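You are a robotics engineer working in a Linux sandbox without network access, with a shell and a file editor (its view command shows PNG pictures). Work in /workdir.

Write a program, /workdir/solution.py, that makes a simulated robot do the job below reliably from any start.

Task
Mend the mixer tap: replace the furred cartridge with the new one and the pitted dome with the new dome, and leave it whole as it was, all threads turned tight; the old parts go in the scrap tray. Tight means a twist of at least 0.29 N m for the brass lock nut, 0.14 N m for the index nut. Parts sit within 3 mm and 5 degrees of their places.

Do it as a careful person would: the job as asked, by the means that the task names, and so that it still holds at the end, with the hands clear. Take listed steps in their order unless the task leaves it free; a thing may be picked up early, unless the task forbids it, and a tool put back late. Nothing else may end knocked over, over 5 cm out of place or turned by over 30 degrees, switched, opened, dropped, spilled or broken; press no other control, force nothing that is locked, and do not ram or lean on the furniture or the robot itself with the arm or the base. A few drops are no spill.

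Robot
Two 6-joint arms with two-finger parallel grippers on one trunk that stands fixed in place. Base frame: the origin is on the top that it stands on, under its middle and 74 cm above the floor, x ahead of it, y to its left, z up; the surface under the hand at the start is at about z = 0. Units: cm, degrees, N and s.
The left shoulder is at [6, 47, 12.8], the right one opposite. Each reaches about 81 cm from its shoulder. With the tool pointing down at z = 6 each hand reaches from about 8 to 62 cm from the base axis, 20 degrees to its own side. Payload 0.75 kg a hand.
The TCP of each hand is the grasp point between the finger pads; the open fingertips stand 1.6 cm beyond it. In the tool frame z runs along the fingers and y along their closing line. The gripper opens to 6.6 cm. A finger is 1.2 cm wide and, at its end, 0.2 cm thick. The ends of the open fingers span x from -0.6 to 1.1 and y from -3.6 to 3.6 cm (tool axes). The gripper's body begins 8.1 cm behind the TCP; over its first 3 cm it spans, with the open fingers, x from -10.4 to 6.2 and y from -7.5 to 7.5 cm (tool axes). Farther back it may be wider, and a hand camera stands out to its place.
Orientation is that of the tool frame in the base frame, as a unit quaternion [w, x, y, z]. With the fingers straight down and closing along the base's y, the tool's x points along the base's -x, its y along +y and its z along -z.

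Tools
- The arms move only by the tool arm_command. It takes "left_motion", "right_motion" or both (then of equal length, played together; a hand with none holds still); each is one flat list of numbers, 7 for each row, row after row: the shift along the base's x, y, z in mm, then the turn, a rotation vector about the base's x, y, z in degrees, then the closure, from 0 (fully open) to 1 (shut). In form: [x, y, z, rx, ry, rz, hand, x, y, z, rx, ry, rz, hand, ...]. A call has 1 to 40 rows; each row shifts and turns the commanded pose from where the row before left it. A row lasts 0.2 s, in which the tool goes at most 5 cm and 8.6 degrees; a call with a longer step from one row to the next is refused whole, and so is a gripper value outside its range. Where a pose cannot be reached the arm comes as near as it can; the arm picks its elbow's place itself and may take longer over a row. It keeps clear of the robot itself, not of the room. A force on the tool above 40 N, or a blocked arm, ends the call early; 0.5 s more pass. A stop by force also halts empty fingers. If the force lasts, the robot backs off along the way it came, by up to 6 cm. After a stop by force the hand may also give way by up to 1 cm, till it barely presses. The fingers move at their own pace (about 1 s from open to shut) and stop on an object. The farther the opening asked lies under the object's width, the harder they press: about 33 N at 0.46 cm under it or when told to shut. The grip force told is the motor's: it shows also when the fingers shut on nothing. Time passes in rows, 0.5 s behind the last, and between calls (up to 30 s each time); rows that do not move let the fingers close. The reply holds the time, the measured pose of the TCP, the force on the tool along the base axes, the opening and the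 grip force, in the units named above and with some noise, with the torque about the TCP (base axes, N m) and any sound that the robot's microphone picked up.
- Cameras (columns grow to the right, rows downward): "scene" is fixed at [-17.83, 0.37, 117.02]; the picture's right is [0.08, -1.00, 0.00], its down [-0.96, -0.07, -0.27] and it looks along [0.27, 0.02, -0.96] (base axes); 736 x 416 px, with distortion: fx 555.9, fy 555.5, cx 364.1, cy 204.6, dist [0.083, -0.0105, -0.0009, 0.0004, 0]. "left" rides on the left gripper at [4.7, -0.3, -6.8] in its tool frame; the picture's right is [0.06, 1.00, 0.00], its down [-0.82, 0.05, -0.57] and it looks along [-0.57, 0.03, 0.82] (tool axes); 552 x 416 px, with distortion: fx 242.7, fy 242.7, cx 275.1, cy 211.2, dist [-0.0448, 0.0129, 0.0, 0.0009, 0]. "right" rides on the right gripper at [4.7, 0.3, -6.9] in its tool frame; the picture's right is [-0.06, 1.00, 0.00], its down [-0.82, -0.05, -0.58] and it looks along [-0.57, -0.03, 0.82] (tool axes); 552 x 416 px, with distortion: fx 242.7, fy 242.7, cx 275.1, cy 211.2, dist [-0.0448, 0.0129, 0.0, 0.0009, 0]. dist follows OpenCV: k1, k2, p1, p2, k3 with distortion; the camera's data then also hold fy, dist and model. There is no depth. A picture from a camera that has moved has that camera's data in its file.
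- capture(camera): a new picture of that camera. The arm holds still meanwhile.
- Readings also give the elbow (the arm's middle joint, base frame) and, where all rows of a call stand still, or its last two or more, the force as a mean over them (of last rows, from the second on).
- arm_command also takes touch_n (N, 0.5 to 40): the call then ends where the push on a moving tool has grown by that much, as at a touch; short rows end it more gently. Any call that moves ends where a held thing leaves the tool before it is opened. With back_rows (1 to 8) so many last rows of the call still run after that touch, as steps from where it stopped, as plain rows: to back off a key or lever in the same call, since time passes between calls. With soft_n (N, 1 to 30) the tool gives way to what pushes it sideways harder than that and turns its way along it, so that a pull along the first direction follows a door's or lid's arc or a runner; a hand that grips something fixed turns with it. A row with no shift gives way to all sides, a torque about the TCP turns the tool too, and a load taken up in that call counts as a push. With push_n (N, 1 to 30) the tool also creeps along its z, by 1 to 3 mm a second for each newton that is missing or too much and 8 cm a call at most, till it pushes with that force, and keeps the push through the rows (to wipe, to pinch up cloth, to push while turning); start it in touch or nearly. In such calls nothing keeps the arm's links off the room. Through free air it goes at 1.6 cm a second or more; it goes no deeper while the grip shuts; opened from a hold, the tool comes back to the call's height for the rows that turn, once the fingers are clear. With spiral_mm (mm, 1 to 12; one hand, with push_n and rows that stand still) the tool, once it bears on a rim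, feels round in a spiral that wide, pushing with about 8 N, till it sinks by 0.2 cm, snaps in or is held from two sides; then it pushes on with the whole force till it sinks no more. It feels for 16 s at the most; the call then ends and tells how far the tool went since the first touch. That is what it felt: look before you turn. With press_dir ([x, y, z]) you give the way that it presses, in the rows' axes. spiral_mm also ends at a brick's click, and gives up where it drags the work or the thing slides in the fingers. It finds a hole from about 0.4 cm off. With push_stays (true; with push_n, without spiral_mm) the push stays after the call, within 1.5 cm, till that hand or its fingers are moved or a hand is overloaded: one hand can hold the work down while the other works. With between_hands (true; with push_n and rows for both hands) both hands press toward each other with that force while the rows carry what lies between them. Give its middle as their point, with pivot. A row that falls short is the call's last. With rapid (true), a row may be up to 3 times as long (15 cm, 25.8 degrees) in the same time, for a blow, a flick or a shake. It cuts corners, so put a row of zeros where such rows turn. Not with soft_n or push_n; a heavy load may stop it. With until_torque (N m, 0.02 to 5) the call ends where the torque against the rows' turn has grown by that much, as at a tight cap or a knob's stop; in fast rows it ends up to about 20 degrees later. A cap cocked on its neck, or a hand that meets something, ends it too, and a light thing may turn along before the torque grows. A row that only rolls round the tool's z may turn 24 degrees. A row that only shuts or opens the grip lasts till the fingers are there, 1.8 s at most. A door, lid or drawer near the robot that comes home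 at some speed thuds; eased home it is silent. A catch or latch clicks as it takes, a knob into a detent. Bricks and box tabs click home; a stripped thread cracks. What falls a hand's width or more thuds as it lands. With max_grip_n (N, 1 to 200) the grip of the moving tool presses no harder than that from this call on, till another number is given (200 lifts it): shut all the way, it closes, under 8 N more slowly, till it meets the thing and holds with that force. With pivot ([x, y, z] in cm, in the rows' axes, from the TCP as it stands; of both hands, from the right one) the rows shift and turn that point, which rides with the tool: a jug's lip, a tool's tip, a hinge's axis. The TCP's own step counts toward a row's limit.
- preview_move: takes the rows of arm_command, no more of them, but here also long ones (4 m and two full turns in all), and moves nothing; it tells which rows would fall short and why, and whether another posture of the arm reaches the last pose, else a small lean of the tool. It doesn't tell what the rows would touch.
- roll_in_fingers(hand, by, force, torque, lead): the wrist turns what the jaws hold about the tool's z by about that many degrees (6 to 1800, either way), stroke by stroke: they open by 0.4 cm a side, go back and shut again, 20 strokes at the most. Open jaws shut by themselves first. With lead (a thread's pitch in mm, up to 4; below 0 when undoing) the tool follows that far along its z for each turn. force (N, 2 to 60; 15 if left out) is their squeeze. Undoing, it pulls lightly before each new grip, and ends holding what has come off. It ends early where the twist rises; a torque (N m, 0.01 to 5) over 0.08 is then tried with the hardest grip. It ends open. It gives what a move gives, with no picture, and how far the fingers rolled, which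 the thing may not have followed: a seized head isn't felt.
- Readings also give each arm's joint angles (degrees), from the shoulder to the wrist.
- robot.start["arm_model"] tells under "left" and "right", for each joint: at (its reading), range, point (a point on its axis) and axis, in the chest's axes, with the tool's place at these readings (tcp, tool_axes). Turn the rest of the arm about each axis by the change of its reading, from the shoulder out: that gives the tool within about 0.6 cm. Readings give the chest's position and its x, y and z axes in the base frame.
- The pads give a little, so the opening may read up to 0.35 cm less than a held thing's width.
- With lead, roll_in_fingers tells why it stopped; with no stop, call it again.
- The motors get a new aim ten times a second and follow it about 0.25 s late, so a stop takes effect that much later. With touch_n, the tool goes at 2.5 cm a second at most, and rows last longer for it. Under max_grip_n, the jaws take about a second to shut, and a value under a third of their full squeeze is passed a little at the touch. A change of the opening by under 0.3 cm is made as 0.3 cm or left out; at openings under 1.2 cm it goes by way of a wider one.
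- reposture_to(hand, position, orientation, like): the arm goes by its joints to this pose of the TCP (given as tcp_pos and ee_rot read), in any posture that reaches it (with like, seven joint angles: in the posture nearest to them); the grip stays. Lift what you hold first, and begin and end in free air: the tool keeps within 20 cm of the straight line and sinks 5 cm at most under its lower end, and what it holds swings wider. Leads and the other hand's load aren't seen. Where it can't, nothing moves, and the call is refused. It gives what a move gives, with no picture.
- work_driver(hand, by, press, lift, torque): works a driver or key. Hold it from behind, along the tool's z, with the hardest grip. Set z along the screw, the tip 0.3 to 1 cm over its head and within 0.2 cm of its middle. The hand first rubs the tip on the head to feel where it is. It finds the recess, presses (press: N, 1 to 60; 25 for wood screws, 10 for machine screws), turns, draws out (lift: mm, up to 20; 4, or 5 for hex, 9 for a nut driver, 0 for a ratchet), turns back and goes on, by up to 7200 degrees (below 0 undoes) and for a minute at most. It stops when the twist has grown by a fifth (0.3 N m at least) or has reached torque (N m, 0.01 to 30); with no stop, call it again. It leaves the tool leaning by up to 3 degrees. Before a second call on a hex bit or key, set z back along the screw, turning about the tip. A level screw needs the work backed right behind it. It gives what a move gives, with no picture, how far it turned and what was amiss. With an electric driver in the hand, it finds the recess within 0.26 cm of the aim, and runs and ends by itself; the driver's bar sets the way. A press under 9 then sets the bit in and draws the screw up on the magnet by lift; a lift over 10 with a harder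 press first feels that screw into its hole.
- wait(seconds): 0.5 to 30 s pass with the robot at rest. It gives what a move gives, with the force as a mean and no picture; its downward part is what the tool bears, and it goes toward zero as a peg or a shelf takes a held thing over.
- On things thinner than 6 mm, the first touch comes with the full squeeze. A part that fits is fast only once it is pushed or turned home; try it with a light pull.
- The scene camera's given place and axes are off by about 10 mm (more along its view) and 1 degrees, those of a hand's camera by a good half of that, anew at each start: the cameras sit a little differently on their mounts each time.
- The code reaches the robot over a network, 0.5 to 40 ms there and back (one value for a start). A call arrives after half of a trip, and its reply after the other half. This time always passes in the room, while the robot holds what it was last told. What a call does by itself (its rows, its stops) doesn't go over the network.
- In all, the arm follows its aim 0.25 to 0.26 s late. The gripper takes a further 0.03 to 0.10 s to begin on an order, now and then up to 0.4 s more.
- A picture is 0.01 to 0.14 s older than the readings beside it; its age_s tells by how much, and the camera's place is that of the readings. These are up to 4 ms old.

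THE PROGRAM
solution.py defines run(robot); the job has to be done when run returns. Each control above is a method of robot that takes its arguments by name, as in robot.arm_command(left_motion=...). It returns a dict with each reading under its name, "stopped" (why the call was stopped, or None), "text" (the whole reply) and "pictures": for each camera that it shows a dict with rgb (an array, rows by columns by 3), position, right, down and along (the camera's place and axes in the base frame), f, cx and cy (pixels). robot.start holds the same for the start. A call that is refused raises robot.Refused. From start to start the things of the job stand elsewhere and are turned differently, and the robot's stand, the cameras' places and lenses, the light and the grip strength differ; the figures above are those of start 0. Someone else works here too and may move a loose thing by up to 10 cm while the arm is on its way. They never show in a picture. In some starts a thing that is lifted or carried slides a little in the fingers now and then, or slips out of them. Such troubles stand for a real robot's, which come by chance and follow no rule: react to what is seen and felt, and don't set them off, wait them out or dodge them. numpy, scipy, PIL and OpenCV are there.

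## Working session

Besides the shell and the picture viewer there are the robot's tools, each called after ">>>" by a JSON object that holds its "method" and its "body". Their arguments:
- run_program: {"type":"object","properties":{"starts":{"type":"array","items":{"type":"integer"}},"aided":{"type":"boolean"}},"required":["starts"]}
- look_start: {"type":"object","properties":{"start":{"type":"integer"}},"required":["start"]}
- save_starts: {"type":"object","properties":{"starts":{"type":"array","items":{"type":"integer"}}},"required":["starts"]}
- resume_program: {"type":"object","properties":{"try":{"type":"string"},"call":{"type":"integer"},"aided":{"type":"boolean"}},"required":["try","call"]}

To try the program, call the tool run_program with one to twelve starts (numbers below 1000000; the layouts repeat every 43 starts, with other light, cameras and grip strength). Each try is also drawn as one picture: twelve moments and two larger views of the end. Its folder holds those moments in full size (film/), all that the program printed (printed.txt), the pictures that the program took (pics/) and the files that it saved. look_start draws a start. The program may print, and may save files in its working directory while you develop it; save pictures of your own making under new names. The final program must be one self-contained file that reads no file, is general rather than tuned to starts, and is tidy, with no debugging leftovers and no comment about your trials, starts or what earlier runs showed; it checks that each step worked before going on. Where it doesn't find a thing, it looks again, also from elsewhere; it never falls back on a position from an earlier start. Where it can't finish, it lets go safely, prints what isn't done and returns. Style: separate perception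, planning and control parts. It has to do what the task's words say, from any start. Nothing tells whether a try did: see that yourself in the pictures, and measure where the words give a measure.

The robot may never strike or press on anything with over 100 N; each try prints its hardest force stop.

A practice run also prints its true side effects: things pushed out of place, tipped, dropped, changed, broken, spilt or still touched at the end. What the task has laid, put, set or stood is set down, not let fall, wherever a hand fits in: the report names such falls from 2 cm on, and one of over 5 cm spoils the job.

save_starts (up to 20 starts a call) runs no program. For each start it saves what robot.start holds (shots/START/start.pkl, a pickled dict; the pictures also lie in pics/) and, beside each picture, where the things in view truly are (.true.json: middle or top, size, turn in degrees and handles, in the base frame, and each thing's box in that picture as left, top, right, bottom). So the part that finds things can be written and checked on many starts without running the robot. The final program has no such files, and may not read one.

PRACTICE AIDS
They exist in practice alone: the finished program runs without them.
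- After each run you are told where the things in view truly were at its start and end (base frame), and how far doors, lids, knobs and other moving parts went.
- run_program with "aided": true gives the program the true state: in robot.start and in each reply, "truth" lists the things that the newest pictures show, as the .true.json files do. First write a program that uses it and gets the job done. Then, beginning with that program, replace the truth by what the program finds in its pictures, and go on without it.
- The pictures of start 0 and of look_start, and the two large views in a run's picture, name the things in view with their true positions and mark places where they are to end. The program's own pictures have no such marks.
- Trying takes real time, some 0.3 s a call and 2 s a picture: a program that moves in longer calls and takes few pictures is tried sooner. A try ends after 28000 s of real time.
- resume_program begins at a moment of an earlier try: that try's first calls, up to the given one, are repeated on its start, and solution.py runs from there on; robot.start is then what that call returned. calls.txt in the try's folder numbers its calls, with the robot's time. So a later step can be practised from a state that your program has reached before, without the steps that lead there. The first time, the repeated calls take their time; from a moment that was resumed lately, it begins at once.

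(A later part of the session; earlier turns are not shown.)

```bash
cd /workdir && sed -n 860,1330p solution.py
```

```text
    def _mark_misfit(self, errors, tap):
        model, pose = self.model, self.tap_pose(tap)
        gaps = [model.lens.project(model.camera(joints, errors).to_local(pose.to_world(points))) - pixels
                for joints, points, pixels in self.marks]
        return np.vstack([np.zeros((0, 2)), *gaps])

    def solve(self):
        def misfit(x):
            return np.r_[x[:12] / self.SPREAD, (x[12:] - self.tap_guess) / self.tap_spread,
                         self._finger_misfit(x[:12]), 2 * self._mark_misfit(x[:12], x[12:]).ravel()]

        x = least_squares(misfit, np.r_[self.model.errors, self.tap], loss="soft_l1", f_scale=1.5, max_nfev=25).x
        self.model.errors, self.tap = x[:12], x[12:]

    def _screws_in(self, view, reach):
        """The board's screws that show near their expected places: points of the tap, and pixels."""
        blobs = cv2.GaussianBlur(view.blueness, (0, 0), 1.4) - cv2.GaussianBlur(view.blueness, (0, 0), 4)
        around = 8 * np.array([level(a)[:2] for a in range(0, 360, 30)])
        marks = []
        for point, pixel in zip(self.SCREWS, view.pixels(self.tap_pose().to_world(self.SCREWS))):
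            window = np.round(pixel) + square_grid(reach, 1.0).reshape(-1, 2)
            peak = window[sample(blobs, window).argmax()]
            top = sample(blobs, peak[None])[0]
            sides = sample(blobs, peak + np.array([[[-1, 0], [1, 0]], [[0, -1], [0, 1]]]))
            if top > max(0.08, sides.max()) and sample(view.paints["wood"], peak + around).min() > 0.4:
                marks.append((point, peak + (sides[:, 0] - sides[:, 1]) / (2 * (sides.sum(1) - 2 * top))))
        return marks

    def fit_tap(self, views, shape, height, reach, screws):
        """Fit to the tap's topmost part, whose foot is at `height`, and to the screws within so many pixels."""
        self.marks = []
        for view in views:
            view.camera = self.model.camera(view.joints)
            marks = self._screws_in(view, screws) if screws else []
            for seen in find(view, shape, self.tap_pose().shifted(UP * height), reach, depth=0.6 * reach, count=2)[:1]:
                if seen.score > 0.25:
                    marks.append((UP * (height + shape.face), view.pixels(seen.pose.to_world(UP * shape.face))))
            if marks:
                self.marks.append((view.joints, *map(np.array, zip(*marks))))
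        self.solve()
        for view in views:
            view.camera = self.model.camera(view.joints)

    def quality(self):
        """How many marks fit to within a pixel."""
        return int(np.sum(np.linalg.norm(self._mark_misfit(self.model.errors, self.tap), axis=1) < 1.0))

    def swing(self, angle):
        """Turn the whole calibrated frame about the shoulder, which pictures of the tap leave open."""
        pivot = at_height(self.model.chain.shoulder, 0)
        self.model.errors[0] += angle
        self.tap = np.r_[(turn(UP * angle) @ (self.tap_pose().p - pivot) + pivot)[:2], self.tap[2] + angle]

    def agree_with(self, tap):
        """Turn and shift the whole calibrated frame so that the tap has this pose in it."""
        self.swing(wrap(heading(tap.R[:, 0]) - self.tap[2]))
        self.model.chain.shift(tap.p - self.tap_pose().p)
        self.tap[:2] = tap.p[:2]


# ======================================================================================
# Planning
# ======================================================================================

Grasp = namedtuple("Grasp", "pose room cost")

Thread = namedtuple("Thread", "pitch turns tight")
THREADS = {LOCK_NUT: Thread(0.15, 3.0, 0.29), INDEX_NUT: Thread(0.08, 4.5, 0.14)}

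# How a part goes onto the tap: the height at which its foot would catch if it were off centre,
# the height below which it may be let go, and the push that it may take to get there.
Fitting = namedtuple("Fitting", "entry deep force")
FITTINGS = {NEW_CARTRIDGE: Fitting(13.9, 13.65, 22.0), LOCK_NUT: Fitting(15.9, 13.85, 4.0),
            NEW_DOME: Fitting(16.3, 13.3, 5.0), LEVER: Fitting(20.6, 17.7, 10.0), INDEX_NUT: Fitting(20.6, 20.4, 2.0)}

# Turns and pitches of the hand at a fallen part: those from which it can tip the part up, and those that only move it.
TIPPING, MOVING = [(0, 50), (180, -40)], list(itertools.product((0, 180), (0, 20, -20, 35, -35)))
LEVER_LENGTH, ROCKING = 9.4, 42.0

# Where the fingertips press on a push fit: the height of a face above its foot, and their opening.
Push = namedtuple("Push", "face opening")
PUSHES = {NEW_CARTRIDGE: Push(5.2, 2.75), LEVER: Push(2.4, 1.8)}


def column(centre, radius, top, bottom=0.0):
    """Points on the wall of an upright cylinder."""
    ring = np.array([level(a) for a in np.arange(0, 360, min(60.0, 40.0 / radius))]) * radius
    return np.vstack([ring + at_height(centre, z) for z in np.arange(top, bottom, -1.0)])


def slab(pose, xs, ys, top):
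    """Points that fill the upper part of a block."""
    sides = [np.linspace(low, high, int(high - low) + 2) for low, high in (xs, ys)]
    return pose.to_world(list(itertools.product(*sides, np.arange(top, max(0, top - 4), -1.5))))


def middle_of(part, pose):
    return pose.to_world(UP * part.shape.height / 2)


def surface(shape, pose):
    bars = [np.linspace(first, last, 10) for first, last in shape.bars]
    walls = [column((0, 0), r, z, z - 0.1) for r, z, _ in shape.walls[::3]]
    return pose.to_world(np.vstack([ring[::3] for ring, _, _ in shape.rings] + walls + bars + [UP * shape.face]))


MAST = np.vstack([column(MAST_PLACE, 5.1, 4.2), column(MAST_PLACE, 4.4, 6.5, 4), column(MAST_PLACE, 3.3, 10.5, 6),
                  *[column(MAST_PLACE - [0.36 * (z - 8), 0, 0], 2.3, z, z - 1) for z in range(11, 50)]])


class Bench:
    """What is known of the work place: the tap, the parts, and where the top is bare."""

    LOW, EASEL_HEIGHT, EASEL_SLOPE = 3.0, 29.0, 2.75
    MOST_PROUD = 3.5

    def __init__(self):
        self.tap, self.tray, self.lever_heading = None, None, None
        self.mounted = [OLD_CARTRIDGE, LOCK_NUT, OLD_DOME, LEVER, INDEX_NUT]
        self.proud = 0.0  # how far the topmost part stands above its seat
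        self.loose, self.fallen = {}, set()  # a fallen part may lie any way up
        xs, ys = np.meshgrid(np.arange(-14.0, 80), np.arange(-72.0, 48), indexing="ij")
        self.cells = np.stack([xs, ys, np.zeros_like(xs)], -1)
        self.seen, self.bare, self.white, self.easel = (np.zeros(self.cells.shape[:2], bool) for _ in range(4))

    def note(self, view):
        near = np.linalg.norm(self.cells - view.camera.p, axis=2) < 3.2 * view.camera.p[2]
        self.seen |= near & (view.sees(self.cells) > 0.9)
        self.bare |= near & (view.shows("wood", self.cells) > 0.6)
        self.white |= near & (view.shows("white", self.cells) > 0.5)

    def seat(self, part, axis=None):
        return standing(at_height(self.tap.p if axis is None else axis, part.seat), self.lever_heading)

    def put_on(self, part, foot):
        self.mounted.append(part)
        self.proud = float(np.clip(foot - part.seat, 0.0, self.MOST_PROUD))

    def take_off(self, part):
        self.mounted.remove(part)
        self.proud = 0.0

    def lose(self, part, point):
        self.loose[part] = standing(self.ground(point))
        self.fallen.add(part)

    @property
    def top(self):
        tops = [part.seat + part.shape.height + (1.0 if part is LEVER else 0.0) for part in self.mounted]
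        return max([TAP_BODY.height] + tops) + self.proud

    def fixtures(self):
        spout = self.tap @ standing((0, 0, 0), SPOUT_HEADING)
        board = slab(self.tap, *np.outer(BOARD_HALF, [-1, 1]), BOARD_HEIGHT)
        hoses = slab(self.tap, (4.5, 12), (-4.5, 4.5), 1.5)
        return np.vstack([board, hoses, slab(spout, (0, 12.3), (-1.7, 1.7), 11.0), surface(TAP_BODY, self.tap), MAST])

    def things(self, without=None):
        points = [self.fixtures()]
        points += [surface(part.shape, self.seat(part)) for part in self.mounted if part is not without]
        points += [surface(part.shape, pose) for part, pose in self.loose.items() if part is not without]
        if LEVER in self.mounted:  # the hand rises straight up, so it must not get under the bar
            points += [surface(LEVER.shape, self.seat(LEVER).shifted(-UP * z)) for z in (3, 6, 9)]
        if self.tray is not None:
            side = np.linspace(-TRAY_HALF, TRAY_HALF, 18)
            points += [(self.tray @ standing((0, 0, 0), yaw)).to_world([(TRAY_HALF, y, TRAY_RIM) for y in side])
                       for yaw in (0, 90, 180, 270)]
        return np.vstack(points)

    def covered(self):
        """The cells that are covered by anything but the known things."""
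        known = cKDTree(self.things()[:, :2]).query(self.cells[..., :2])[0] < 2.2
        return self.seen & ~self.bare & ~known & ~self.in_tray(self.cells)

    def find_easel(self):
        """Outline the leaflet's easel, a large white thing. It is hollow, with the top showing under it,
        so the outline is made convex and takes in the white specks near it. The back wall is marked with it."""
        ahead = self.cells[..., 0]
        white = self.covered() & self.white & (ahead > 5)
        self.easel = opened(closed(white, 5), 7)
        for patch in patches(self.easel & (ahead < 62)):
            self.easel |= convex(patch | (white & (ahead < 62) & grown(patch, 21)))

    def clutter(self):
        """Points on the easel, whose near face slopes back, and on whatever else covers the top."""
        tops = np.minimum(self.LOW + self.EASEL_SLOPE * np.cumsum(self.easel, axis=0), self.EASEL_HEIGHT)
        rim = self.easel & grown(~self.easel, 3)
        return np.vstack([self.cells[opened(self.covered(), 2)] + UP * self.LOW,
                          *[self.cells[rim & (tops > z)] + UP * z for z in np.arange(self.LOW, self.EASEL_HEIGHT, 2.0)],
                          (self.cells + UP * tops[..., None])[:, ::2][self.easel[:, ::2]]])

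    def obstacles(self, without=None):
        return np.vstack([self.things(without), self.clutter()]) if self.tap else np.zeros((0, 3))

    def hazards(self, spot):
        """The obstacles for a hand that comes low over an unknown thing: any clutter near it may be tall."""
        clutter = self.clutter()
        near = clutter[np.linalg.norm((clutter - spot)[:, :2], axis=1) < 15]
        return np.vstack([self.obstacles(), *[near + UP * z for z in range(3, 16, 3)]])

    def in_tray(self, points, margin=0.0):
        if self.tray is None:
            return np.zeros(np.shape(points)[:-1], bool)
        return np.abs(self.tray.to_local(points)[..., :2]).max(-1) < TRAY_HALF - margin

    def ground(self, point):
        """The point of the top, or of the tray's floor, below this one."""
        return at_height(point, TRAY_FLOOR if self.in_tray(point) else 0.0)

    def room_for(self, part, points):
        """How far these points lie, seen from above, from anything but this part."""
        return cKDTree(self.obstacles(part)[:, :2]).query(points[..., :2])[0]

    def neighbours(self, part):
        """The other loose parts that may be in the way of a hand at this one, the most troublesome first."""
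        middle = middle_of(part, self.loose[part])
        points = {other: surface(other.shape, pose) for other, pose in self.loose.items() if other is not part}
        room = {other: np.min(np.linalg.norm((some - middle)[:, :2], axis=1) - 0.6 * some[:, 2])
                for other, some in points.items()}
        return sorted((other for other in room if room[other] < part.shape.radius + 3.0), key=room.get)

    def vacant(self, part, middle):
        """The cells of the top and of the tray around `middle` on which nothing but this part is known to be."""
        cells = self.cells[(self.bare | self.in_tray(self.cells)) & ~self.easel]
        return cells[(self.room_for(part, cells) > 1.2) & (np.linalg.norm(cells - middle, axis=1) < 20)]

    def parking_spots(self, part, shoulder, avoid):
        """Roomy bare spots within easy reach, as the poses that the part is to have there; the best first."""
        points = np.vstack([self.obstacles(part), self.cells[~self.bare], *avoid])
        heights = np.minimum(points[:, 2], 12.0)
        trees = [(cKDTree(points[heights >= z][:, :2]), 0.3 * z) for z in (0, 4, 10)]
        spots = self.cells[self.bare]
        reach = np.linalg.norm((spots - shoulder)[:, :2], axis=1)
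        inboard = (spots[:, 0] > shoulder[0]) & (np.abs(spots[:, 1]) < abs(shoulder[1]) + 10)
        spots = spots[(reach > 25) & (reach < 45) & inboard & ~self.in_tray(spots)]
        options = []
        for turned in (40, -40, 80, -80) if len(part.shape.bars) else (0,):
            yaws = np.arctan2(*(spots - shoulder).T[1::-1]) + np.radians(turned)
            ends = spots + np.c_[np.cos(yaws), np.sin(yaws), 0 * yaws] * (6.0 if len(part.shape.bars) else 0.0)
            room = np.min([tree.query(some[:, :2])[0] - extra for tree, extra in trees for some in (spots, ends)], 0)
            merit = np.minimum(room, 9.0) - 0.06 * np.linalg.norm(spots - self.tap.p, axis=1) - 0.005 * abs(turned)
            options += [(merit[k], room[k], spots[k], np.degrees(yaws[k])) for k in np.argsort(merit)[-1:]]
        options.sort(key=lambda option: -option[0])
        return [standing(spot, yaw) for _, room, spot, yaw in options if room > part.shape.radius + 1.5]

    def tray_spot(self, part):
        """The corner of the tray that is farthest from what lies in it."""
        inset = TRAY_HALF - part.shape.radius - 1.3
        corners = self.tray.to_world([(x, y, TRAY_FLOOR) for x in (inset, -inset) for y in (inset, -inset)])
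        others = [pose.p for other, pose in self.loose.items() if other is not part and self.in_tray(pose.p)]
        return max(corners, key=lambda corner: np.linalg.norm(corner - (others or [self.tap.p]), axis=1).min())


def clearance(model, q, opening, obstacles):
    """The least distance from the hand and the arm at these joint readings to the obstacles and the top."""
    tool, joints, _ = model.chain.links(q + model.offsets)
    half = opening / 2
    boxes = np.array([[-0.6, 1.1, half, half + 0.6, 0.6, 1.6], [-1.1, 1.4, half, half + 1.3, -1.0, 0.6],
                      [-1.9, 2.0, half, half + 2.3, -3.2, -1.0], [-2.9, 2.9, half, half + 2.7, -7.8, -3.2],
                      [-2.5, 2.5, 0, 7.6, -11.0, -7.7], [3.0, 6.3, 0, 1.4, -10.5, -7.0],
                      [-11.5, -3.0, 0, 2.7, -14.5, -9.3], [-3.6, 3.6, 0, 3.6, -24.0, -8.5]])
    local = tool.to_local(obstacles)
    local = local[np.abs(local + [0, 0, 10]).max(1) < 18]
    local[:, 1] = np.abs(local[:, 1])
    outside = np.maximum(boxes[:, None, 0::2] - local, local - boxes[:, None, 1::2])
    room = (np.linalg.norm(np.maximum(outside, 0), axis=2) + np.minimum(outside.max(2), 0)).min(initial=10.0)
    body = [corner for x0, x1, _, y, z0, z1 in boxes[4:] for corner in itertools.product((x0, x1), (-y, y), (z0, z1))]
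    room = min(room, tool.to_world(body)[:, 2].min())
    high = obstacles[obstacles[:, 2] > 8]
    for first, last in ((joints[1], joints[2]), (joints[2], joints[4])):
        share = np.clip((high - first) @ (last - first) / np.sum((last - first) ** 2), 0, 1)
        room = min(room, np.linalg.norm(high - first - share[:, None] * (last - first), axis=1).min(initial=14.0) - 4.0)
    return room


def room_on_way_up(model, pose, opening, obstacles):
    """The least clearance at this pose and on the way from it up to the height of crossings."""
    q, above = model.joints_for(pose), model.reaching(Pose(at_height(pose.p, max(pose.p[2], 24.0)), pose.R))
    path = above and model.line(q, above, 2.5)
    return min(clearance(model, joints, opening, obstacles) for joints in [q, *path]) if path else -np.inf


def choose_grasp(model, obstacles, poses, opening, rise):
    """The roomiest, plainest of these poses of the hand from which it can rise by so much; or None."""
    def fuss(pose):
        slant = np.degrees(np.arccos(min(-pose.R[2, 2], 1.0)))
        return 0.025 * slant + 0.002 * abs(wrap(yaw_of(pose) - heading(pose.p - model.chain.shoulder)))

    best = None
    for pose in sorted(poses, key=fuss):
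        if best and best.cost < fuss(pose) - 2.5:
            break
        q = model.joints_for(pose)
        if q is None or abs(q[5]) > 165 or model.joints_for(pose.shifted(UP * rise)) is None:
            continue
        room = clearance(model, q, opening, obstacles)
        cost = fuss(pose) - min(room, 2.5) + 2 * max(0.0, 1.2 - room)
        if best is None or cost < best.cost:
            best = Grasp(pose, room, cost)
    return best


def low_grasp(model, obstacles, part, contact, attitudes):
    """A free pose of the hand, with one of these yaws and pitches, whose fingertips close on `contact`; or None."""
    tips = Pose(np.array([-0.25, 0, -1]), np.eye(3))
    poses = [hand_pose(at_height(contact, max(contact[2], 1.25)), yaw, pitch) @ tips for yaw, pitch in attitudes]
    grasp = choose_grasp(model, obstacles, poses, part.opening, 5.0)
    return grasp.pose if grasp and room_on_way_up(model, grasp.pose, part.opening, obstacles) > 0.2 else None


def fallen_grasp(model, obstacles, part, place, attitudes):
    """A grasp on the wall of a part that lies on its side or upside down, in one of these attitudes; or None.

    Fingers that slant toward the part's foot can tip it up by a quarter turn."""
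    if part is LEVER:
        askew = () if on_side(place) else (0, 35, -35) if attitudes is MOVING else (0,)
        yaws = [heading(place.R[:, 0]) + angle for angle in askew]
    else:
        yaws = [heading(-place.R[:, 2])] if on_side(place) else range(0, 360, 15)
    return low_grasp(model, obstacles, part, place.to_world(UP * (part.grip - 1.0)),
                     [(yaw + turned, pitch) for yaw in yaws for turned, pitch in attitudes])


def end_grasp(model, obstacles, part, place):
    """A grasp on the two ends of a short part that lies on its side, above its middle; or None."""
    if not on_side(place) or part.shape.height > part.width:
        return None
    return low_grasp(model, obstacles, part, middle_of(part, place) + UP * 0.7,
                     [(heading(place.R[:, 2]) + 90 + turned, pitch) for turned, pitch in MOVING if abs(pitch) < 30])


def tipping_grasps(model, obstacles, part, place):
    """The poses of the hand that it takes to tip the part up where it lies: for the lever two, else one; or None."""
    if part is not LEVER:
        grasps = [fallen_grasp(model, obstacles, part, place, TIPPING)]
    elif cKDTree(obstacles[obstacles[:, 2] > 4, :2]).query(surface(part.shape, place)[:, :2])[0].min() > 5:
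        grasps = [fallen_grasp(model, obstacles, part, place, [attitude]) for attitude in TIPPING]
    else:
        return None
    return grasps if all(grasps) else None


def lever_swing(place, last):
    """Poses of the hand, ending near `last`, that swing the lever's hub down to `place` about the tip of its bar."""
    along = level(heading(place.R[:, 0]))
    hub = at_height(place.to_world(UP * (LEVER.grip - 1.0)), 1.4)
    poses = []
    for slope in np.arange(66.0, 10.0, -2.5):
        flatter = turn(np.cross(along, UP) * max(slope - 30.0, 0.0) * 0.45)
        angle = np.radians(slope)
        moved = at_height(hub, 0) + LEVER_LENGTH * (along * (1 - np.cos(angle)) + UP * np.sin(angle))
        poses.append(Pose(moved + flatter @ (last.p - hub), flatter @ last.R))
    return poses


def upright_pitch(hold):
    """The pitch of the hand at which a part that it holds this way stands upright."""
    return float(np.degrees(np.arctan2(-hold.R[0, 2], -hold.R[2, 2])))


def resting_poses(part, hold, spot, yaws):
    """Poses of a held part on `spot`, as nearly upright as the hand can bring it.

    Held by its ends, it is put on the edge of its foot, so that it rocks upright when the fingers draw back."""
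    if by_ends(hold):
        lean = turn([-np.sign(hold.R[2, 1]) * ROCKING, 0, 0])
        foot = spot + UP * part.shape.radius * np.sin(np.radians(ROCKING))
        return [Pose(foot, turn(UP * yaw) @ lean) for yaw in yaws]
    tip = min((0, 90, -90, 180), key=lambda angle: max(abs(wrap(upright_pitch(hold) + angle - 7)), 55))
    return [resting(part.shape, spot, turn(UP * (yaw + tip)) @ turn(-hold.R[1] * tip)) for yaw in yaws]


def leaning_grasp(model, part, place):
    """A grasp of a leaning part whose fingers close square to its axis, along a line as level as can be."""
    contact = place.to_world(UP * (part.grip - 1.0))
    angles = range(55, 126, 5) if part is LEVER else range(0, 180, 5)
    across = min((place.R @ level(angle) for angle in angles), key=lambda line: abs(line[2]))
    for share, closing in itertools.product((1.0, 0.5, 0.0), (across, -across)):
        down = -share * place.R[:, 2] - (1 - share) * UP
        down = unit(down - closing * (down @ closing))
        grasp = Pose(contact - down, np.c_[np.cross(closing, down), closing, down])
        if all(model.joints_for(grasp.shifted(UP * rise)) is not None for rise in (0.0, 3.0)):
            return grasp
    raise Trouble(f"the fingers can't get at the {part.name}")


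def viewpoint(model, obstacles, target, yaw, slant, height, sides):
    """A free pose, this high or higher, whose camera sees `target` over the fingers, off centre by one of `sides`."""
    sides = sorted(sides, key=lambda side: np.linalg.norm(target + level(yaw + 90) * side - model.chain.shoulder))
    pitches = sorted(range(0, 46, 5), key=lambda pitch: abs(pitch - slant))
    for extra, pitch, side in itertools.product((0, 5, 10, 15), pitches, sides):
        pose = hand_pose(at_height(target, height + extra), yaw, pitch)
        camera = (pose @ model.mount()).p
        ahead = (camera[2] - target[2]) * np.tan(np.radians(pitch + 13)) - (pose.p - camera) @ level(yaw)
        pose = pose.shifted(level(yaw + 90) * side - level(yaw) * ahead)
        q = model.joints_for(pose)
        cramped = np.linalg.norm((pose.p - model.chain.shoulder)[:2]) < 14
        if q is None or q[2] < Chain.BENT_ELBOW or abs(q[0]) > 105 or cramped:
            continue
        if room_on_way_up(model, pose, MAX_OPENING, obstacles) > 2:
            return pose
    return None


def survey_poses(model):
    """High poses whose pictures cover the top around the arm: first the far part, then the near one."""
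    shoulder = at_height(model.chain.shoulder, 0)
    inward = -np.sign(shoulder[1])
    stations = [(30, 30, 35), (30, 60, 35), (30, 90, 35), (30, 95, 0), (30, 60, 0), (18, 70, 0), (18, 25, 0),
                (30, 25, 0), (30, -10, 0)]
    return [hand_pose(shoulder + level(inward * swing) * reach + UP * 35, inward * swing, pitch)
            for reach, swing, pitch in stations]


def rest_pose(model):
    return hand_pose(at_height(model.chain.shoulder, 36) + level(0) * 24, 0)


def crossing(model, q, goal, height, opening, obstacles):
    """The two poses above the start and the goal between which the hand crosses, as low as is safe; or None."""
    start, best = model.tool(q), (-np.inf, None)
    for extra in (0, 4, 8, 12):
        z = max(height + extra, min(start.p[2], 36.0), goal.p[2])
        vias = [model.reaching(Pose(at_height(pose.p, z), pose.R)) for pose in (start, goal)]
        path = model.line(model.joints_for(vias[0]), vias[1], 2.5) if all(vias) else None
        to_mast = [clearance(model, joints, opening, MAST) for joints in path or ()]
        if path and min(to_mast) >= min(to_mast[0], 1.5):
            room = min(clearance(model, joints, opening, obstacles) for joints in path) if len(obstacles) else 10.0
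            if room > best[0] + 0.3:
                best = (room, vias)
            if room > 1.2:
                break
    return best[1]


def route(model, q, goal, *conditions):
    """The poses to pass on the way to `goal`: straight across, or else by way of the rest pose; or None."""
    vias = crossing(model, q, goal, *conditions)
    if vias:
        return vias
    first = crossing(model, q, rest_pose(model), *conditions)
    second = first and crossing(model, model.joints_for(first[1]), goal, *conditions)
    return second and first + second


# ======================================================================================
# Control
# ======================================================================================


class Arm:
    """Moves one arm in the calibrated frame.

    A joint follows its aim only outside a window of friction and sag. The arm keeps track of
    the aim, learns the edges of each window, and aims past the goal by the edge it moves on.
    """

    WINDOWS = [[-0.3, -1.7, -1.1, -0.12, -0.25, -0.4], [0.25, -0.5, 0.1, 0.12, 0.1, 0.35]]
    DOUBT = np.array([0.8, 1.5, 1.5, 0.8, 1.0, 1.0])  # how far the true edges may lie from those
    GIVE = np.array([0.18, 0.18, 0.17, 2.0, 2.0, 2.0])  # degrees for each N m
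    ROWS_PER_CALL, ROLL_PER_ROW = 40, 23.5

    def __init__(self, robot, side, model):
        self.robot, self.side, self.model, self.chain = robot, side, model, model.chain
        self.edges = np.array(self.WINDOWS)
        self.held, self.heard = None, []
        self._read(robot.start)
        self.closure = float(np.clip(1 - self.width / MAX_OPENING, 0, 1))
        self.aim, self.anchored = self.q + self.edges.mean(0), False
```

```bash
cd /workdir && sed -n 1330,1800p solution.py
```

```text
    # --- readings ---

    def _read(self, reply):
        self.heard += [sound for line in reply["text"].splitlines() if line.startswith("heard:")
                       for sound in line[6:].replace(",", " ").split()]
        self.q = self.chain.joints_in(reply)
        self.width = reply[self.side + "_grip_width"]
        self.force = np.array(reply[self.side + "_wrist_force"])
        self.torque = np.array(reply[self.side + "_wrist_torque"])

    @property
    def pose(self):
        return self.model.tool(self.q)

    @property
    def stretched(self):
        """A nearly straight arm takes longer to follow its aim, and is stiffer."""
        return self.aim[2] < 50

    @property
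    def twist(self):
        """The torque that the hand exerts about its own axis, joint friction included."""
        return float(-self.torque @ self.chain.forward(self.q).R[:, 2])

    def steady_twist(self):
        readings = [self.twist]
        for _ in range(2):
            self.rest(1)
            readings.append(self.twist)
        return float(np.mean(readings))

    def _call(self, name, **arguments):
        try:
            reply = getattr(self.robot, name)(**arguments)
        except self.robot.Refused as refusal:
            self.aim, self.anchored = self.q + self.edges.mean(0), False
            raise Trouble(f"the robot refused a move ({refusal})") from None
        self._read(reply)
        stopped = reply["stopped"] or "commanded pose is now" in reply["text"] or "out of reach" in reply["text"]
        if stopped:  # the robot has dropped its aim
            self.aim, self.anchored = self.q.copy(), False
        if self.held is not None and self.width < self.held - 0.45:
            self.held = None
            raise Trouble("the part left the fingers")
        if stopped:
            raise Stopped("the arm was stopped on its way")

    def _send(self, rows, **options):
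        for first in range(0, len(rows), self.ROWS_PER_CALL):
            motion = [float(v) for row in rows[first:first + self.ROWS_PER_CALL] for v in (*row, self.closure)]
            self._call("arm_command", **{self.side + "_motion": motion}, **options)

    def _follow(self, aims):
        """Lead the aim through these joint angles, one row each where the row limits allow."""
        rows, q, pose = [], self.aim, self.chain.forward(self.aim)
        for aim in aims:
            end = self.chain.forward(aim)
            length = max(np.linalg.norm(end.p - pose.p) / 4.5, np.linalg.norm(rotvec_of(end.R @ pose.R.T)) / 8.2)
            for joints in np.linspace(q, aim, int(length) + 2)[1:]:
                step = self.chain.forward(joints)
                rows.append(np.r_[(step.p - pose.p) * 10, rotvec_of(step.R @ pose.R.T)])
                pose = step
            q = aim
        self.aim = np.array(q)
        self._send(rows + [np.zeros(6)] * (2 if self.stretched else 0))

    def anchor(self):
        """In free air: give the robot an absolute aim, so that it is known exactly again."""
        self.edges = np.array(self.WINDOWS)
        self.edges[:, 1] += 0.03 * (45 - np.linalg.norm((self.pose.p - self.chain.shoulder)[:2]))
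        aim = self.q + self.edges.mean(0)
        aim[2] = max(aim[2], Chain.STRAIGHT_ELBOW)
        pose = self.chain.forward(aim)
        x, y, z, w = Rotation.from_matrix(pose.R).as_quat().tolist()
        self.aim, self.anchored = aim, True
        self._call("reposture_to", hand=self.side, position=(pose.p - self.chain.shifted).tolist(),
                   orientation=[w, x, y, z], like=np.insert(aim * self.chain.signs, 2, 0.0).tolist())

    # --- moves ---

    def travel(self, path):
        """Run through these joint readings, each joint aimed on the edge that it moves on."""
        lag, last, aims = self.aim - self.q, self.q, []
        ways = np.zeros(6)
        for q in path:
            moving = np.abs(q - last) > 0.04
            if not aims:
                moving &= np.abs(path[min(2, len(path) - 1)] - last) > 0.07
            ways = np.where(moving, np.sign(q - last), ways)
            lag = np.where(moving, np.where(ways > 0, self.edges[1], self.edges[0]), lag)
            if not aims:
                aims.append(last + lag)
            last = np.where(moving, q, last)
            aims.append(last + lag)
        before = self.q
        self._follow(aims)
        self._learn(ways, self.q - before)

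    def _learn(self, ways, moved):
        if min(self.q[2], self.aim[2]) < Chain.BENT_ELBOW - 4:  # there the joints part from the aim for other reasons
            return
        lag = self.aim - self.q
        for joint in np.flatnonzero(ways):
            side = int(ways[joint] > 0)
            change = np.clip(lag[joint] - self.edges[side, joint], -0.8, 0.8)
            if abs(moved[joint]) > 0.1 or change * ways[joint] > 0:
                self.edges[side, joint] += 0.7 * change
            if abs(moved[joint]) > 4 and joint in (1, 2):
                self.edges[1 - side, joint] += 0.5 * change
        self.edges = self.WINDOWS + np.clip(self.edges - self.WINDOWS, -self.DOUBT, self.DOUBT)

    def glide(self, goal, step=3.0):
        """Move the tool to `goal` along a straight line, `step` cm to a row."""
        path = self.model.line(self.q, goal, step)
        if path is None:
            raise Trouble("a pose is out of reach")
        self.travel(path)

    def error(self, goal, point=(0, 0, 0)):
        return goal.to_world(point) - self.pose.to_world(point)

    def settle(self, goal, point=(0, 0, 0), within=0.04):
        """Bring a point of the tool to where it is at `goal`; the last bit with the wrist alone.

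        Friction makes the joints move in jerks, so the longer it takes, the more is let pass."""
        for slack in np.maximum(1.0, np.linspace(0.4, 3.4, 21)):
            error = self.error(goal, point)
            aside, lean = np.linalg.norm(error[:2]), np.linalg.norm(rotvec_of(goal.R @ self.pose.R.T)[:2])
            if aside > max(0.3, within * slack) or abs(error[2]) > 0.25 * slack or lean > 1.2 * slack:
                self.glide(goal, step=1.0)
            elif aside > within * slack:
                self.nudge(error, point)
            else:
                return
        raise Trouble("the hand doesn't come to its place")

    def nudge(self, shift, point=(0, 0, 0)):
        """Shift a point of the tool sideways by a little, with the two light wrist joints."""
        pose, points, axes = self.chain.links(self.q + self.model.offsets)
        jacobian = np.cross(axes[3:5], pose.to_world(point) - points[3:5])[:, :2].T
        q = self.q.copy()
        q[3:5] += np.clip(np.degrees(np.linalg.lstsq(jacobian, shift[:2], rcond=None)[0]), -1.5, 1.5)
        self.travel([q])

    def lean(self, goal, force):
        """Aim at `goal` while the tool also presses down with about `force` (below 0: pulls up)."""
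        q = self.chain.inverse(goal, self.q + self.model.offsets)
        if q is None:
            raise Trouble("a pose is out of reach")
        pose, points, axes = self.chain.links(q)
        torques = np.cross(axes, (pose.p - points) / 100) @ (-UP * force)
        q -= self.model.offsets
        way = np.clip((q - self.q) / 0.1 + torques / 2, -1, 1)
        lag = self.edges.mean(0) + way * (self.edges[1] - self.edges[0]) / 2
        self.anchored = False
        self._follow([(self.aim + q + lag + self.GIVE * torques) / 2, q + lag + self.GIVE * torques])

    def slide(self, goal, limit, step=0.3, until=None):
        """Go straight down or up to `goal` with at most `limit` N, or `until` that sound; returns the shortfall."""
        way = np.sign(goal.p[2] - self.pose.p[2])
        force = 0.0
        for _ in range(80):
            z, before = self.pose.p[2], self.q
            left = (goal.p[2] - z) * way
            if left < 0.05 or until in self.heard:
                break
            ahead = min(step, left)
            try:
                self.lean(Pose(at_height(goal.p, z + way * ahead), goal.R), -way * force)
            except Stopped:
                break
            gone = (self.pose.p[2] - z) * way
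            if gone < 0.15 * ahead + 0.01 and (-way * self.force[2] - 3.0 > limit or force > 1.6 * limit):
                break
            if force == 0 and gone > 0.8 * ahead:
                self._learn(np.sign(self.q - before) * (np.abs(self.q - before) > 0.15), self.q - before)
            elif gone > ahead + 0.3:
                force = 0.0
            else:
                force = max(0.0, force + np.clip(3.0 * (1 - gone / ahead), -8.0, 0.25 * limit + 0.5))
        return (goal.p[2] - self.pose.p[2]) * way

    def relax(self):
        """Stop pressing or pulling; a stop by the robot does that just as well."""
        with suppress(Stopped):
            self._follow([(self.aim + self.q + self.edges.mean(0)) / 2, self.q + self.edges.mean(0)])

    def press(self, shift):
        """Move the aim itself, which sets the force on whatever the tool bears against."""
        pose, rows = self.chain.forward(self.aim), int(np.linalg.norm(shift) / 0.25) + 1
        aims = [self.aim]
        for k in range(1, rows + 1):
            aims.append(self.chain.inverse(pose.shifted(np.asarray(shift) * k / rows), aims[-1]))
            if aims[-1] is None:
                raise Trouble("a pose is out of reach")
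        self.anchored = False
        self._follow(aims[1:])

    def roll(self, angle):
        """Turn about the tool's own axis; positive is clockwise as the hand sees it."""
        rows = int(np.ceil(abs(angle) / self.ROLL_PER_ROW))
        axis = self.chain.forward(self.aim).R[:, 2]
        self.aim = self.aim + np.r_[np.zeros(5), angle]
        self._send([np.r_[0, 0, 0, axis * angle / rows]] * rows)

    def rest(self, rows=3):
        self._send([np.zeros(6)] * rows)

    def open(self, width=MAX_OPENING):
        self.held, self.closure = None, float(np.clip(1 - width / MAX_OPENING, 0, 1))
        self.rest(1)

    def close(self, force):
        """Shut the fingers on a thing; returns its width."""
        self.held, self.closure = None, 1.0
        self._send([np.zeros(6)], max_grip_n=force)
        return self.width


class Hand(Arm):
    """An arm with its camera: it looks, carries parts, and works on the tap."""

    GRIP_FORCE = 30.0
    HOVER = 3.5
    STROKE = 235.0
    SURE, LIKELY = 0.28, 0.18

    def __init__(self, robot, side, bench):
        super().__init__(robot, side, ArmModel(robot.start, side))
        self.bench, self.calibration = bench, Calibration(self.model)
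        self.calibrated = False
        self.part, self.hold = None, None

    # --- looking ---

    def picture(self):
        self.rest(2)
        return self.robot.capture(camera=self.side)["pictures"][self.side]["rgb"]

    def look(self, past_load=True):
        rgb = self.picture()
        covered = finger_shadows(self.model.lens, self.model.mount(), self.width)
        if self.part and past_load:
            points = self.model.mount().to_local(surface(self.part.shape, self.hold) * [1.1, 1.1, 1])
            covered.append(cv2.convexHull(self.model.lens.project(points).astype(np.float32))[:, 0])
        view = View(rgb, self.model.lens, self.model.camera(self.q), covered, self.q)
        if self.calibrated and past_load and view.camera.p[2] > 20:
            self.bench.note(view)
        return view

    def look_at(self, target, turned=0.0, height=None):
        """A picture of `target`, the camera `turned` from outward: from above, or aslant from this height."""
        obstacles = self.bench.hazards(target) if height else self.bench.obstacles()
        sides = [0.0]
        if self.part:  # look past the held part, on a side that it leaves free
            across = surface(self.part.shape, self.hold)[:, 1]
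            sides = [side for side in (14.0, -14.0) if side * (across.max() + across.min()) > -14.0]
        pose = viewpoint(self.model, obstacles, target, heading(target - self.chain.shoulder) + turned,
                         20 if height else 0, height or max(self.carry_height, 24.0), sides)
        if pose is None or self.way_to(pose) is None:
            return None
        self.go(pose)
        return self.look()

    def look_round(self, target, turns, height=None):
        return list(filter(None, (self.look_at(target, turned, height) for turned in turns)))

    def measure(self, part, near, reach):
        """The pose of a part that stands on the level of `near`, in a new picture; or None."""
        sightings = find(self.look(), part.shape, near, reach, count=3, guesses=[near])
        return sightings[0].pose if sightings[0].score > self.LIKELY else None

    def see_on_tap(self, part):
        """The pose of the tap's topmost part, or None. One picture will do only where the part shows
        near its seat and is expected there; else it is seen from three sides."""
        seat, rise, views = self.bench.seat(part, self.tap), Bench.MOST_PROUD + 0.5, []
        for turned in (None, 70, -70):
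            if turned is not None:
                self.go(self.over_tap(max(self.pose.p[2], self.bench.top + 2.6), self.outward + turned))
            views.append(self.look())
            if self.bench.proud < 1.0:
                sighting = find_on_tap(views[-1], part.shape, seat, rise)
                if sighting.score > self.SURE and sighting.pose.p[2] < part.seat + 0.8:
                    return sighting.pose
        sighting = find_leaning(views, part.shape, seat, rise)
        return sighting.pose if sighting.score > self.SURE else None

    def inspect(self):
        """Measure how the held part sits in the fingers; returns whether it shows there."""
        closing = self.pose.R[:, 1]
        ahead = unit(np.cross(closing, UP))
        frame = Pose(self.pose.p, np.c_[ahead, closing, np.cross(ahead, closing)])
        view = self.look(past_load=False)
        view.camera = frame.inverse() @ view.camera
        sighting = find_held(view, self.part.shape, frame.inverse() @ self.pose @ self.hold)
        if sighting.score > self.SURE:
            self.hold = self.pose.inverse() @ frame @ sighting.pose
        return sighting.score > self.SURE

    # --- calibrating ---

    def wake(self):
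        """Open the hand at a safe height and find out how its camera sits."""
        self.anchor()
        self.open()
        for pose in survey_poses(self.model)[-2:] + [rest_pose(self.model)]:
            self.glide(pose)
            if self.calibration.fit_fingers(self.picture(), self.width) > 0.6:
                return
        raise Trouble("the fingers don't show in the hand's camera")

    def _views_of_tap(self, stations):
        views = []
        for back, z, turned, pitch in stations:
            point = at_height(self.tap, z) - level(self.outward) * back
            pose = self.model.reaching(hand_pose(point, self.outward + turned, pitch))
            if pose is not None:
                self.go(pose)
                views.append(self.look())
        return views

    def calibrate(self, guess, spread, shape, height):
        """Calibrate the arm on the tap, whose topmost part has this shape; returns the pictures, or None."""
        fit = self.calibration
        fit.marks, self.model.errors[:6] = [], 0.0
        fit.expect_tap(guess, spread, 10.0)
        views = self._views_of_tap([(14, 30, 0, 20), (9, 29, 0, 5), (5, 29, 45, 0), (5, 29, -45, 0)])
        fit.fit_tap(views, shape, height, reach=6.0, screws=0)
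        if len(fit.marks) < 2:
            return None
        if LEVER in self.bench.mounted and self.bench.tap is None:
            lever = spin(views, LEVER.shape, standing(at_height(self.tap, LEVER.seat)))
            fit.expect_tap(standing(self.tap, heading(lever.R[:, 0]) - SPOUT_HEADING), spread, 10.0)
        fit.fit_tap(views, shape, height, reach=2.0, screws=14)
        fit.fit_tap(views, shape, height, reach=1.5, screws=6)
        views += self._views_of_tap([(1, 25, -110, 0), (0, 25, -55, 0), (0, 25, 0, 0), (0, 25, 55, 0), (1, 25, 110, 0),
                                     (12, 24.5, 0, 25)])
        for reach, screws in ((1.5, 9), (0.8, 3)):
            fit.fit_tap(views, shape, height, reach, screws)
        self.calibrated = fit.quality() >= 14
        return views if self.calibrated else None

    @property
    def tap(self):
        """The foot of the tap's axis, as this hand has measured it."""
        return self.calibration.tap_pose().p

    @property
    def outward(self):
        """The heading from the shoulder to the tap."""
        return heading(self.tap - self.chain.shoulder)

    # --- moving about ---

    @property
    def foot(self):
        """The held part's foot."""
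        return self.pose.to_world(self.hold.p)

    @property
    def carry_height(self):
        return self.bench.top + 1.6 + (np.linalg.norm(self.hold.p) if self.part else 1.6)

    def way_to(self, goal):
        return route(self.model, self.q, goal, self.carry_height, self.width, self.bench.obstacles())

    def go(self, goal):
        """Rise, make up for any height that is still missing, cross, and come down to `goal`."""
        vias = self.way_to(goal)
        if vias is None:
            raise Trouble("a pose is out of reach")
        for pose, step in ((vias[0], 2.0), *((via, 3.0) for via in vias), (goal, 1.5)):
            if self.astray(pose):
                self.glide(pose, step)
            if not self.anchored:
                self.anchor()

    def astray(self, pose):
        return np.linalg.norm(self.error(pose)) > 0.4 or np.linalg.norm(rotvec_of(pose.R @ self.pose.R.T)) > 2

    def retreat(self):
        if not self.anchored and self.pose.p[2] > self.carry_height:
            self.anchor()
        self.go(rest_pose(self.model))

    def placing(self, place, rise=0.0):
        """The pose of the hand at which the held part is so far above `place`."""
        return place.shifted(UP * rise) @ self.hold.inverse()

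    # --- picking up and setting down ---

    def grip(self, part, place, grasp):
        """Come down on the part at `place`, aiming by the camera if it stands, and shut the fingers."""
        self.open(part.opening)
        self.go(self.hover_over(grasp))
        floor = place.p[2]
        for _ in range(0 if leans(place) else 3):
            seen = self.measure(part, Pose(at_height(place.p, floor), place.R), 3.0)
            if seen is None or np.linalg.norm((seen.p - place.p)[:2]) > 1.8 or seen.R[:, 0] @ place.R[:, 0] < 0.98:
                raise Trouble(f"the {part.name} is not where it was")
            shift, place = seen.p - place.p, seen
            grasp = grasp.shifted(shift)
            if np.linalg.norm(shift[:2]) < 0.25:
                break
            self.settle(self.hover_over(grasp), within=0.08)
        self._come_down(part, place, grasp)
        self.shut_on(part, 0.93 * part.shape.height if by_ends(self.hold) else part.width)

    def grip_on_tap(self, part, yaw):
        """Grip the tap's topmost part, with this yaw unless it leans; returns its pose, or None if it isn't there."""
        self.open(part.opening)
        self.go(self.over_tap(max(part.seat + part.grip + 3.0, self.bench.top + 2.0), yaw))
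        place = self.see_on_tap(part)
        if place is None:
            return None
        if leans(place):
            grasp = leaning_grasp(self.model, part, place)
        else:
            rise = place.p[2] - part.seat
            grasp = self.on_axis(part.seat + part.grip + (rise if rise > 0.25 else 0.0), yaw)
            place = standing(grasp.p - UP * part.grip, heading(place.R[:, 0]))
        if np.linalg.norm(rotvec_of(grasp.R @ self.pose.R.T)) > 10:
            self.go(self.hover_over(grasp))
        self._come_down(part, place, grasp)
        if self.close(self.GRIP_FORCE) < 1.0:
            self.rise_from(part)
            return None
        self.check_grip(part, part.width)
        return place

    def _come_down(self, part, place, grasp):
        self.settle(self.hover_over(grasp), within=0.08)
        if self.slide(grasp, 4.0, step=0.7) > 0.5:
            raise Trouble(f"something is in the way of the fingers at the {part.name}")
        self.settle(grasp, within=0.06)
        self.hold = self.pose.inverse() @ place

    def hover_over(self, grasp):
        poses = [grasp.shifted(UP * rise) for rise in (self.HOVER, 3.0, 2.5, 2.0)]
        return next(filter(self.model.at_ease, poses), poses[-1])

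    def shut_on(self, part, width):
        self.close(self.GRIP_FORCE)
        self.check_grip(part, width)

    def check_grip(self, part, width):
        if abs(self.width - width) > 0.3:
            raise Trouble(f"the fingers don't hold the {part.name}")
        self.held = self.width

    def carry(self, part):
        """The gripped part is free: lift it a little and see how it sits."""
        self.part = part
        self.bench.loose.pop(part, None)
        self.bench.fallen.discard(part)
        if part in self.bench.mounted:
            self.bench.take_off(part)
            rise = self.bench.top + 0.8 - self.foot[2]
        else:
            rise = 4.0
        self.glide(self.model.reaching(self.pose.shifted(UP * max(rise, 0.3)), bend=0.0) or self.pose, step=0.6)
        self.inspect()

    def release(self, width):
        self.relax()
        self.part = None
        self.open(min(width, MAX_OPENING))

    def let_go(self):
        """Lower whatever the fingers hold until it rests, and open them."""
```

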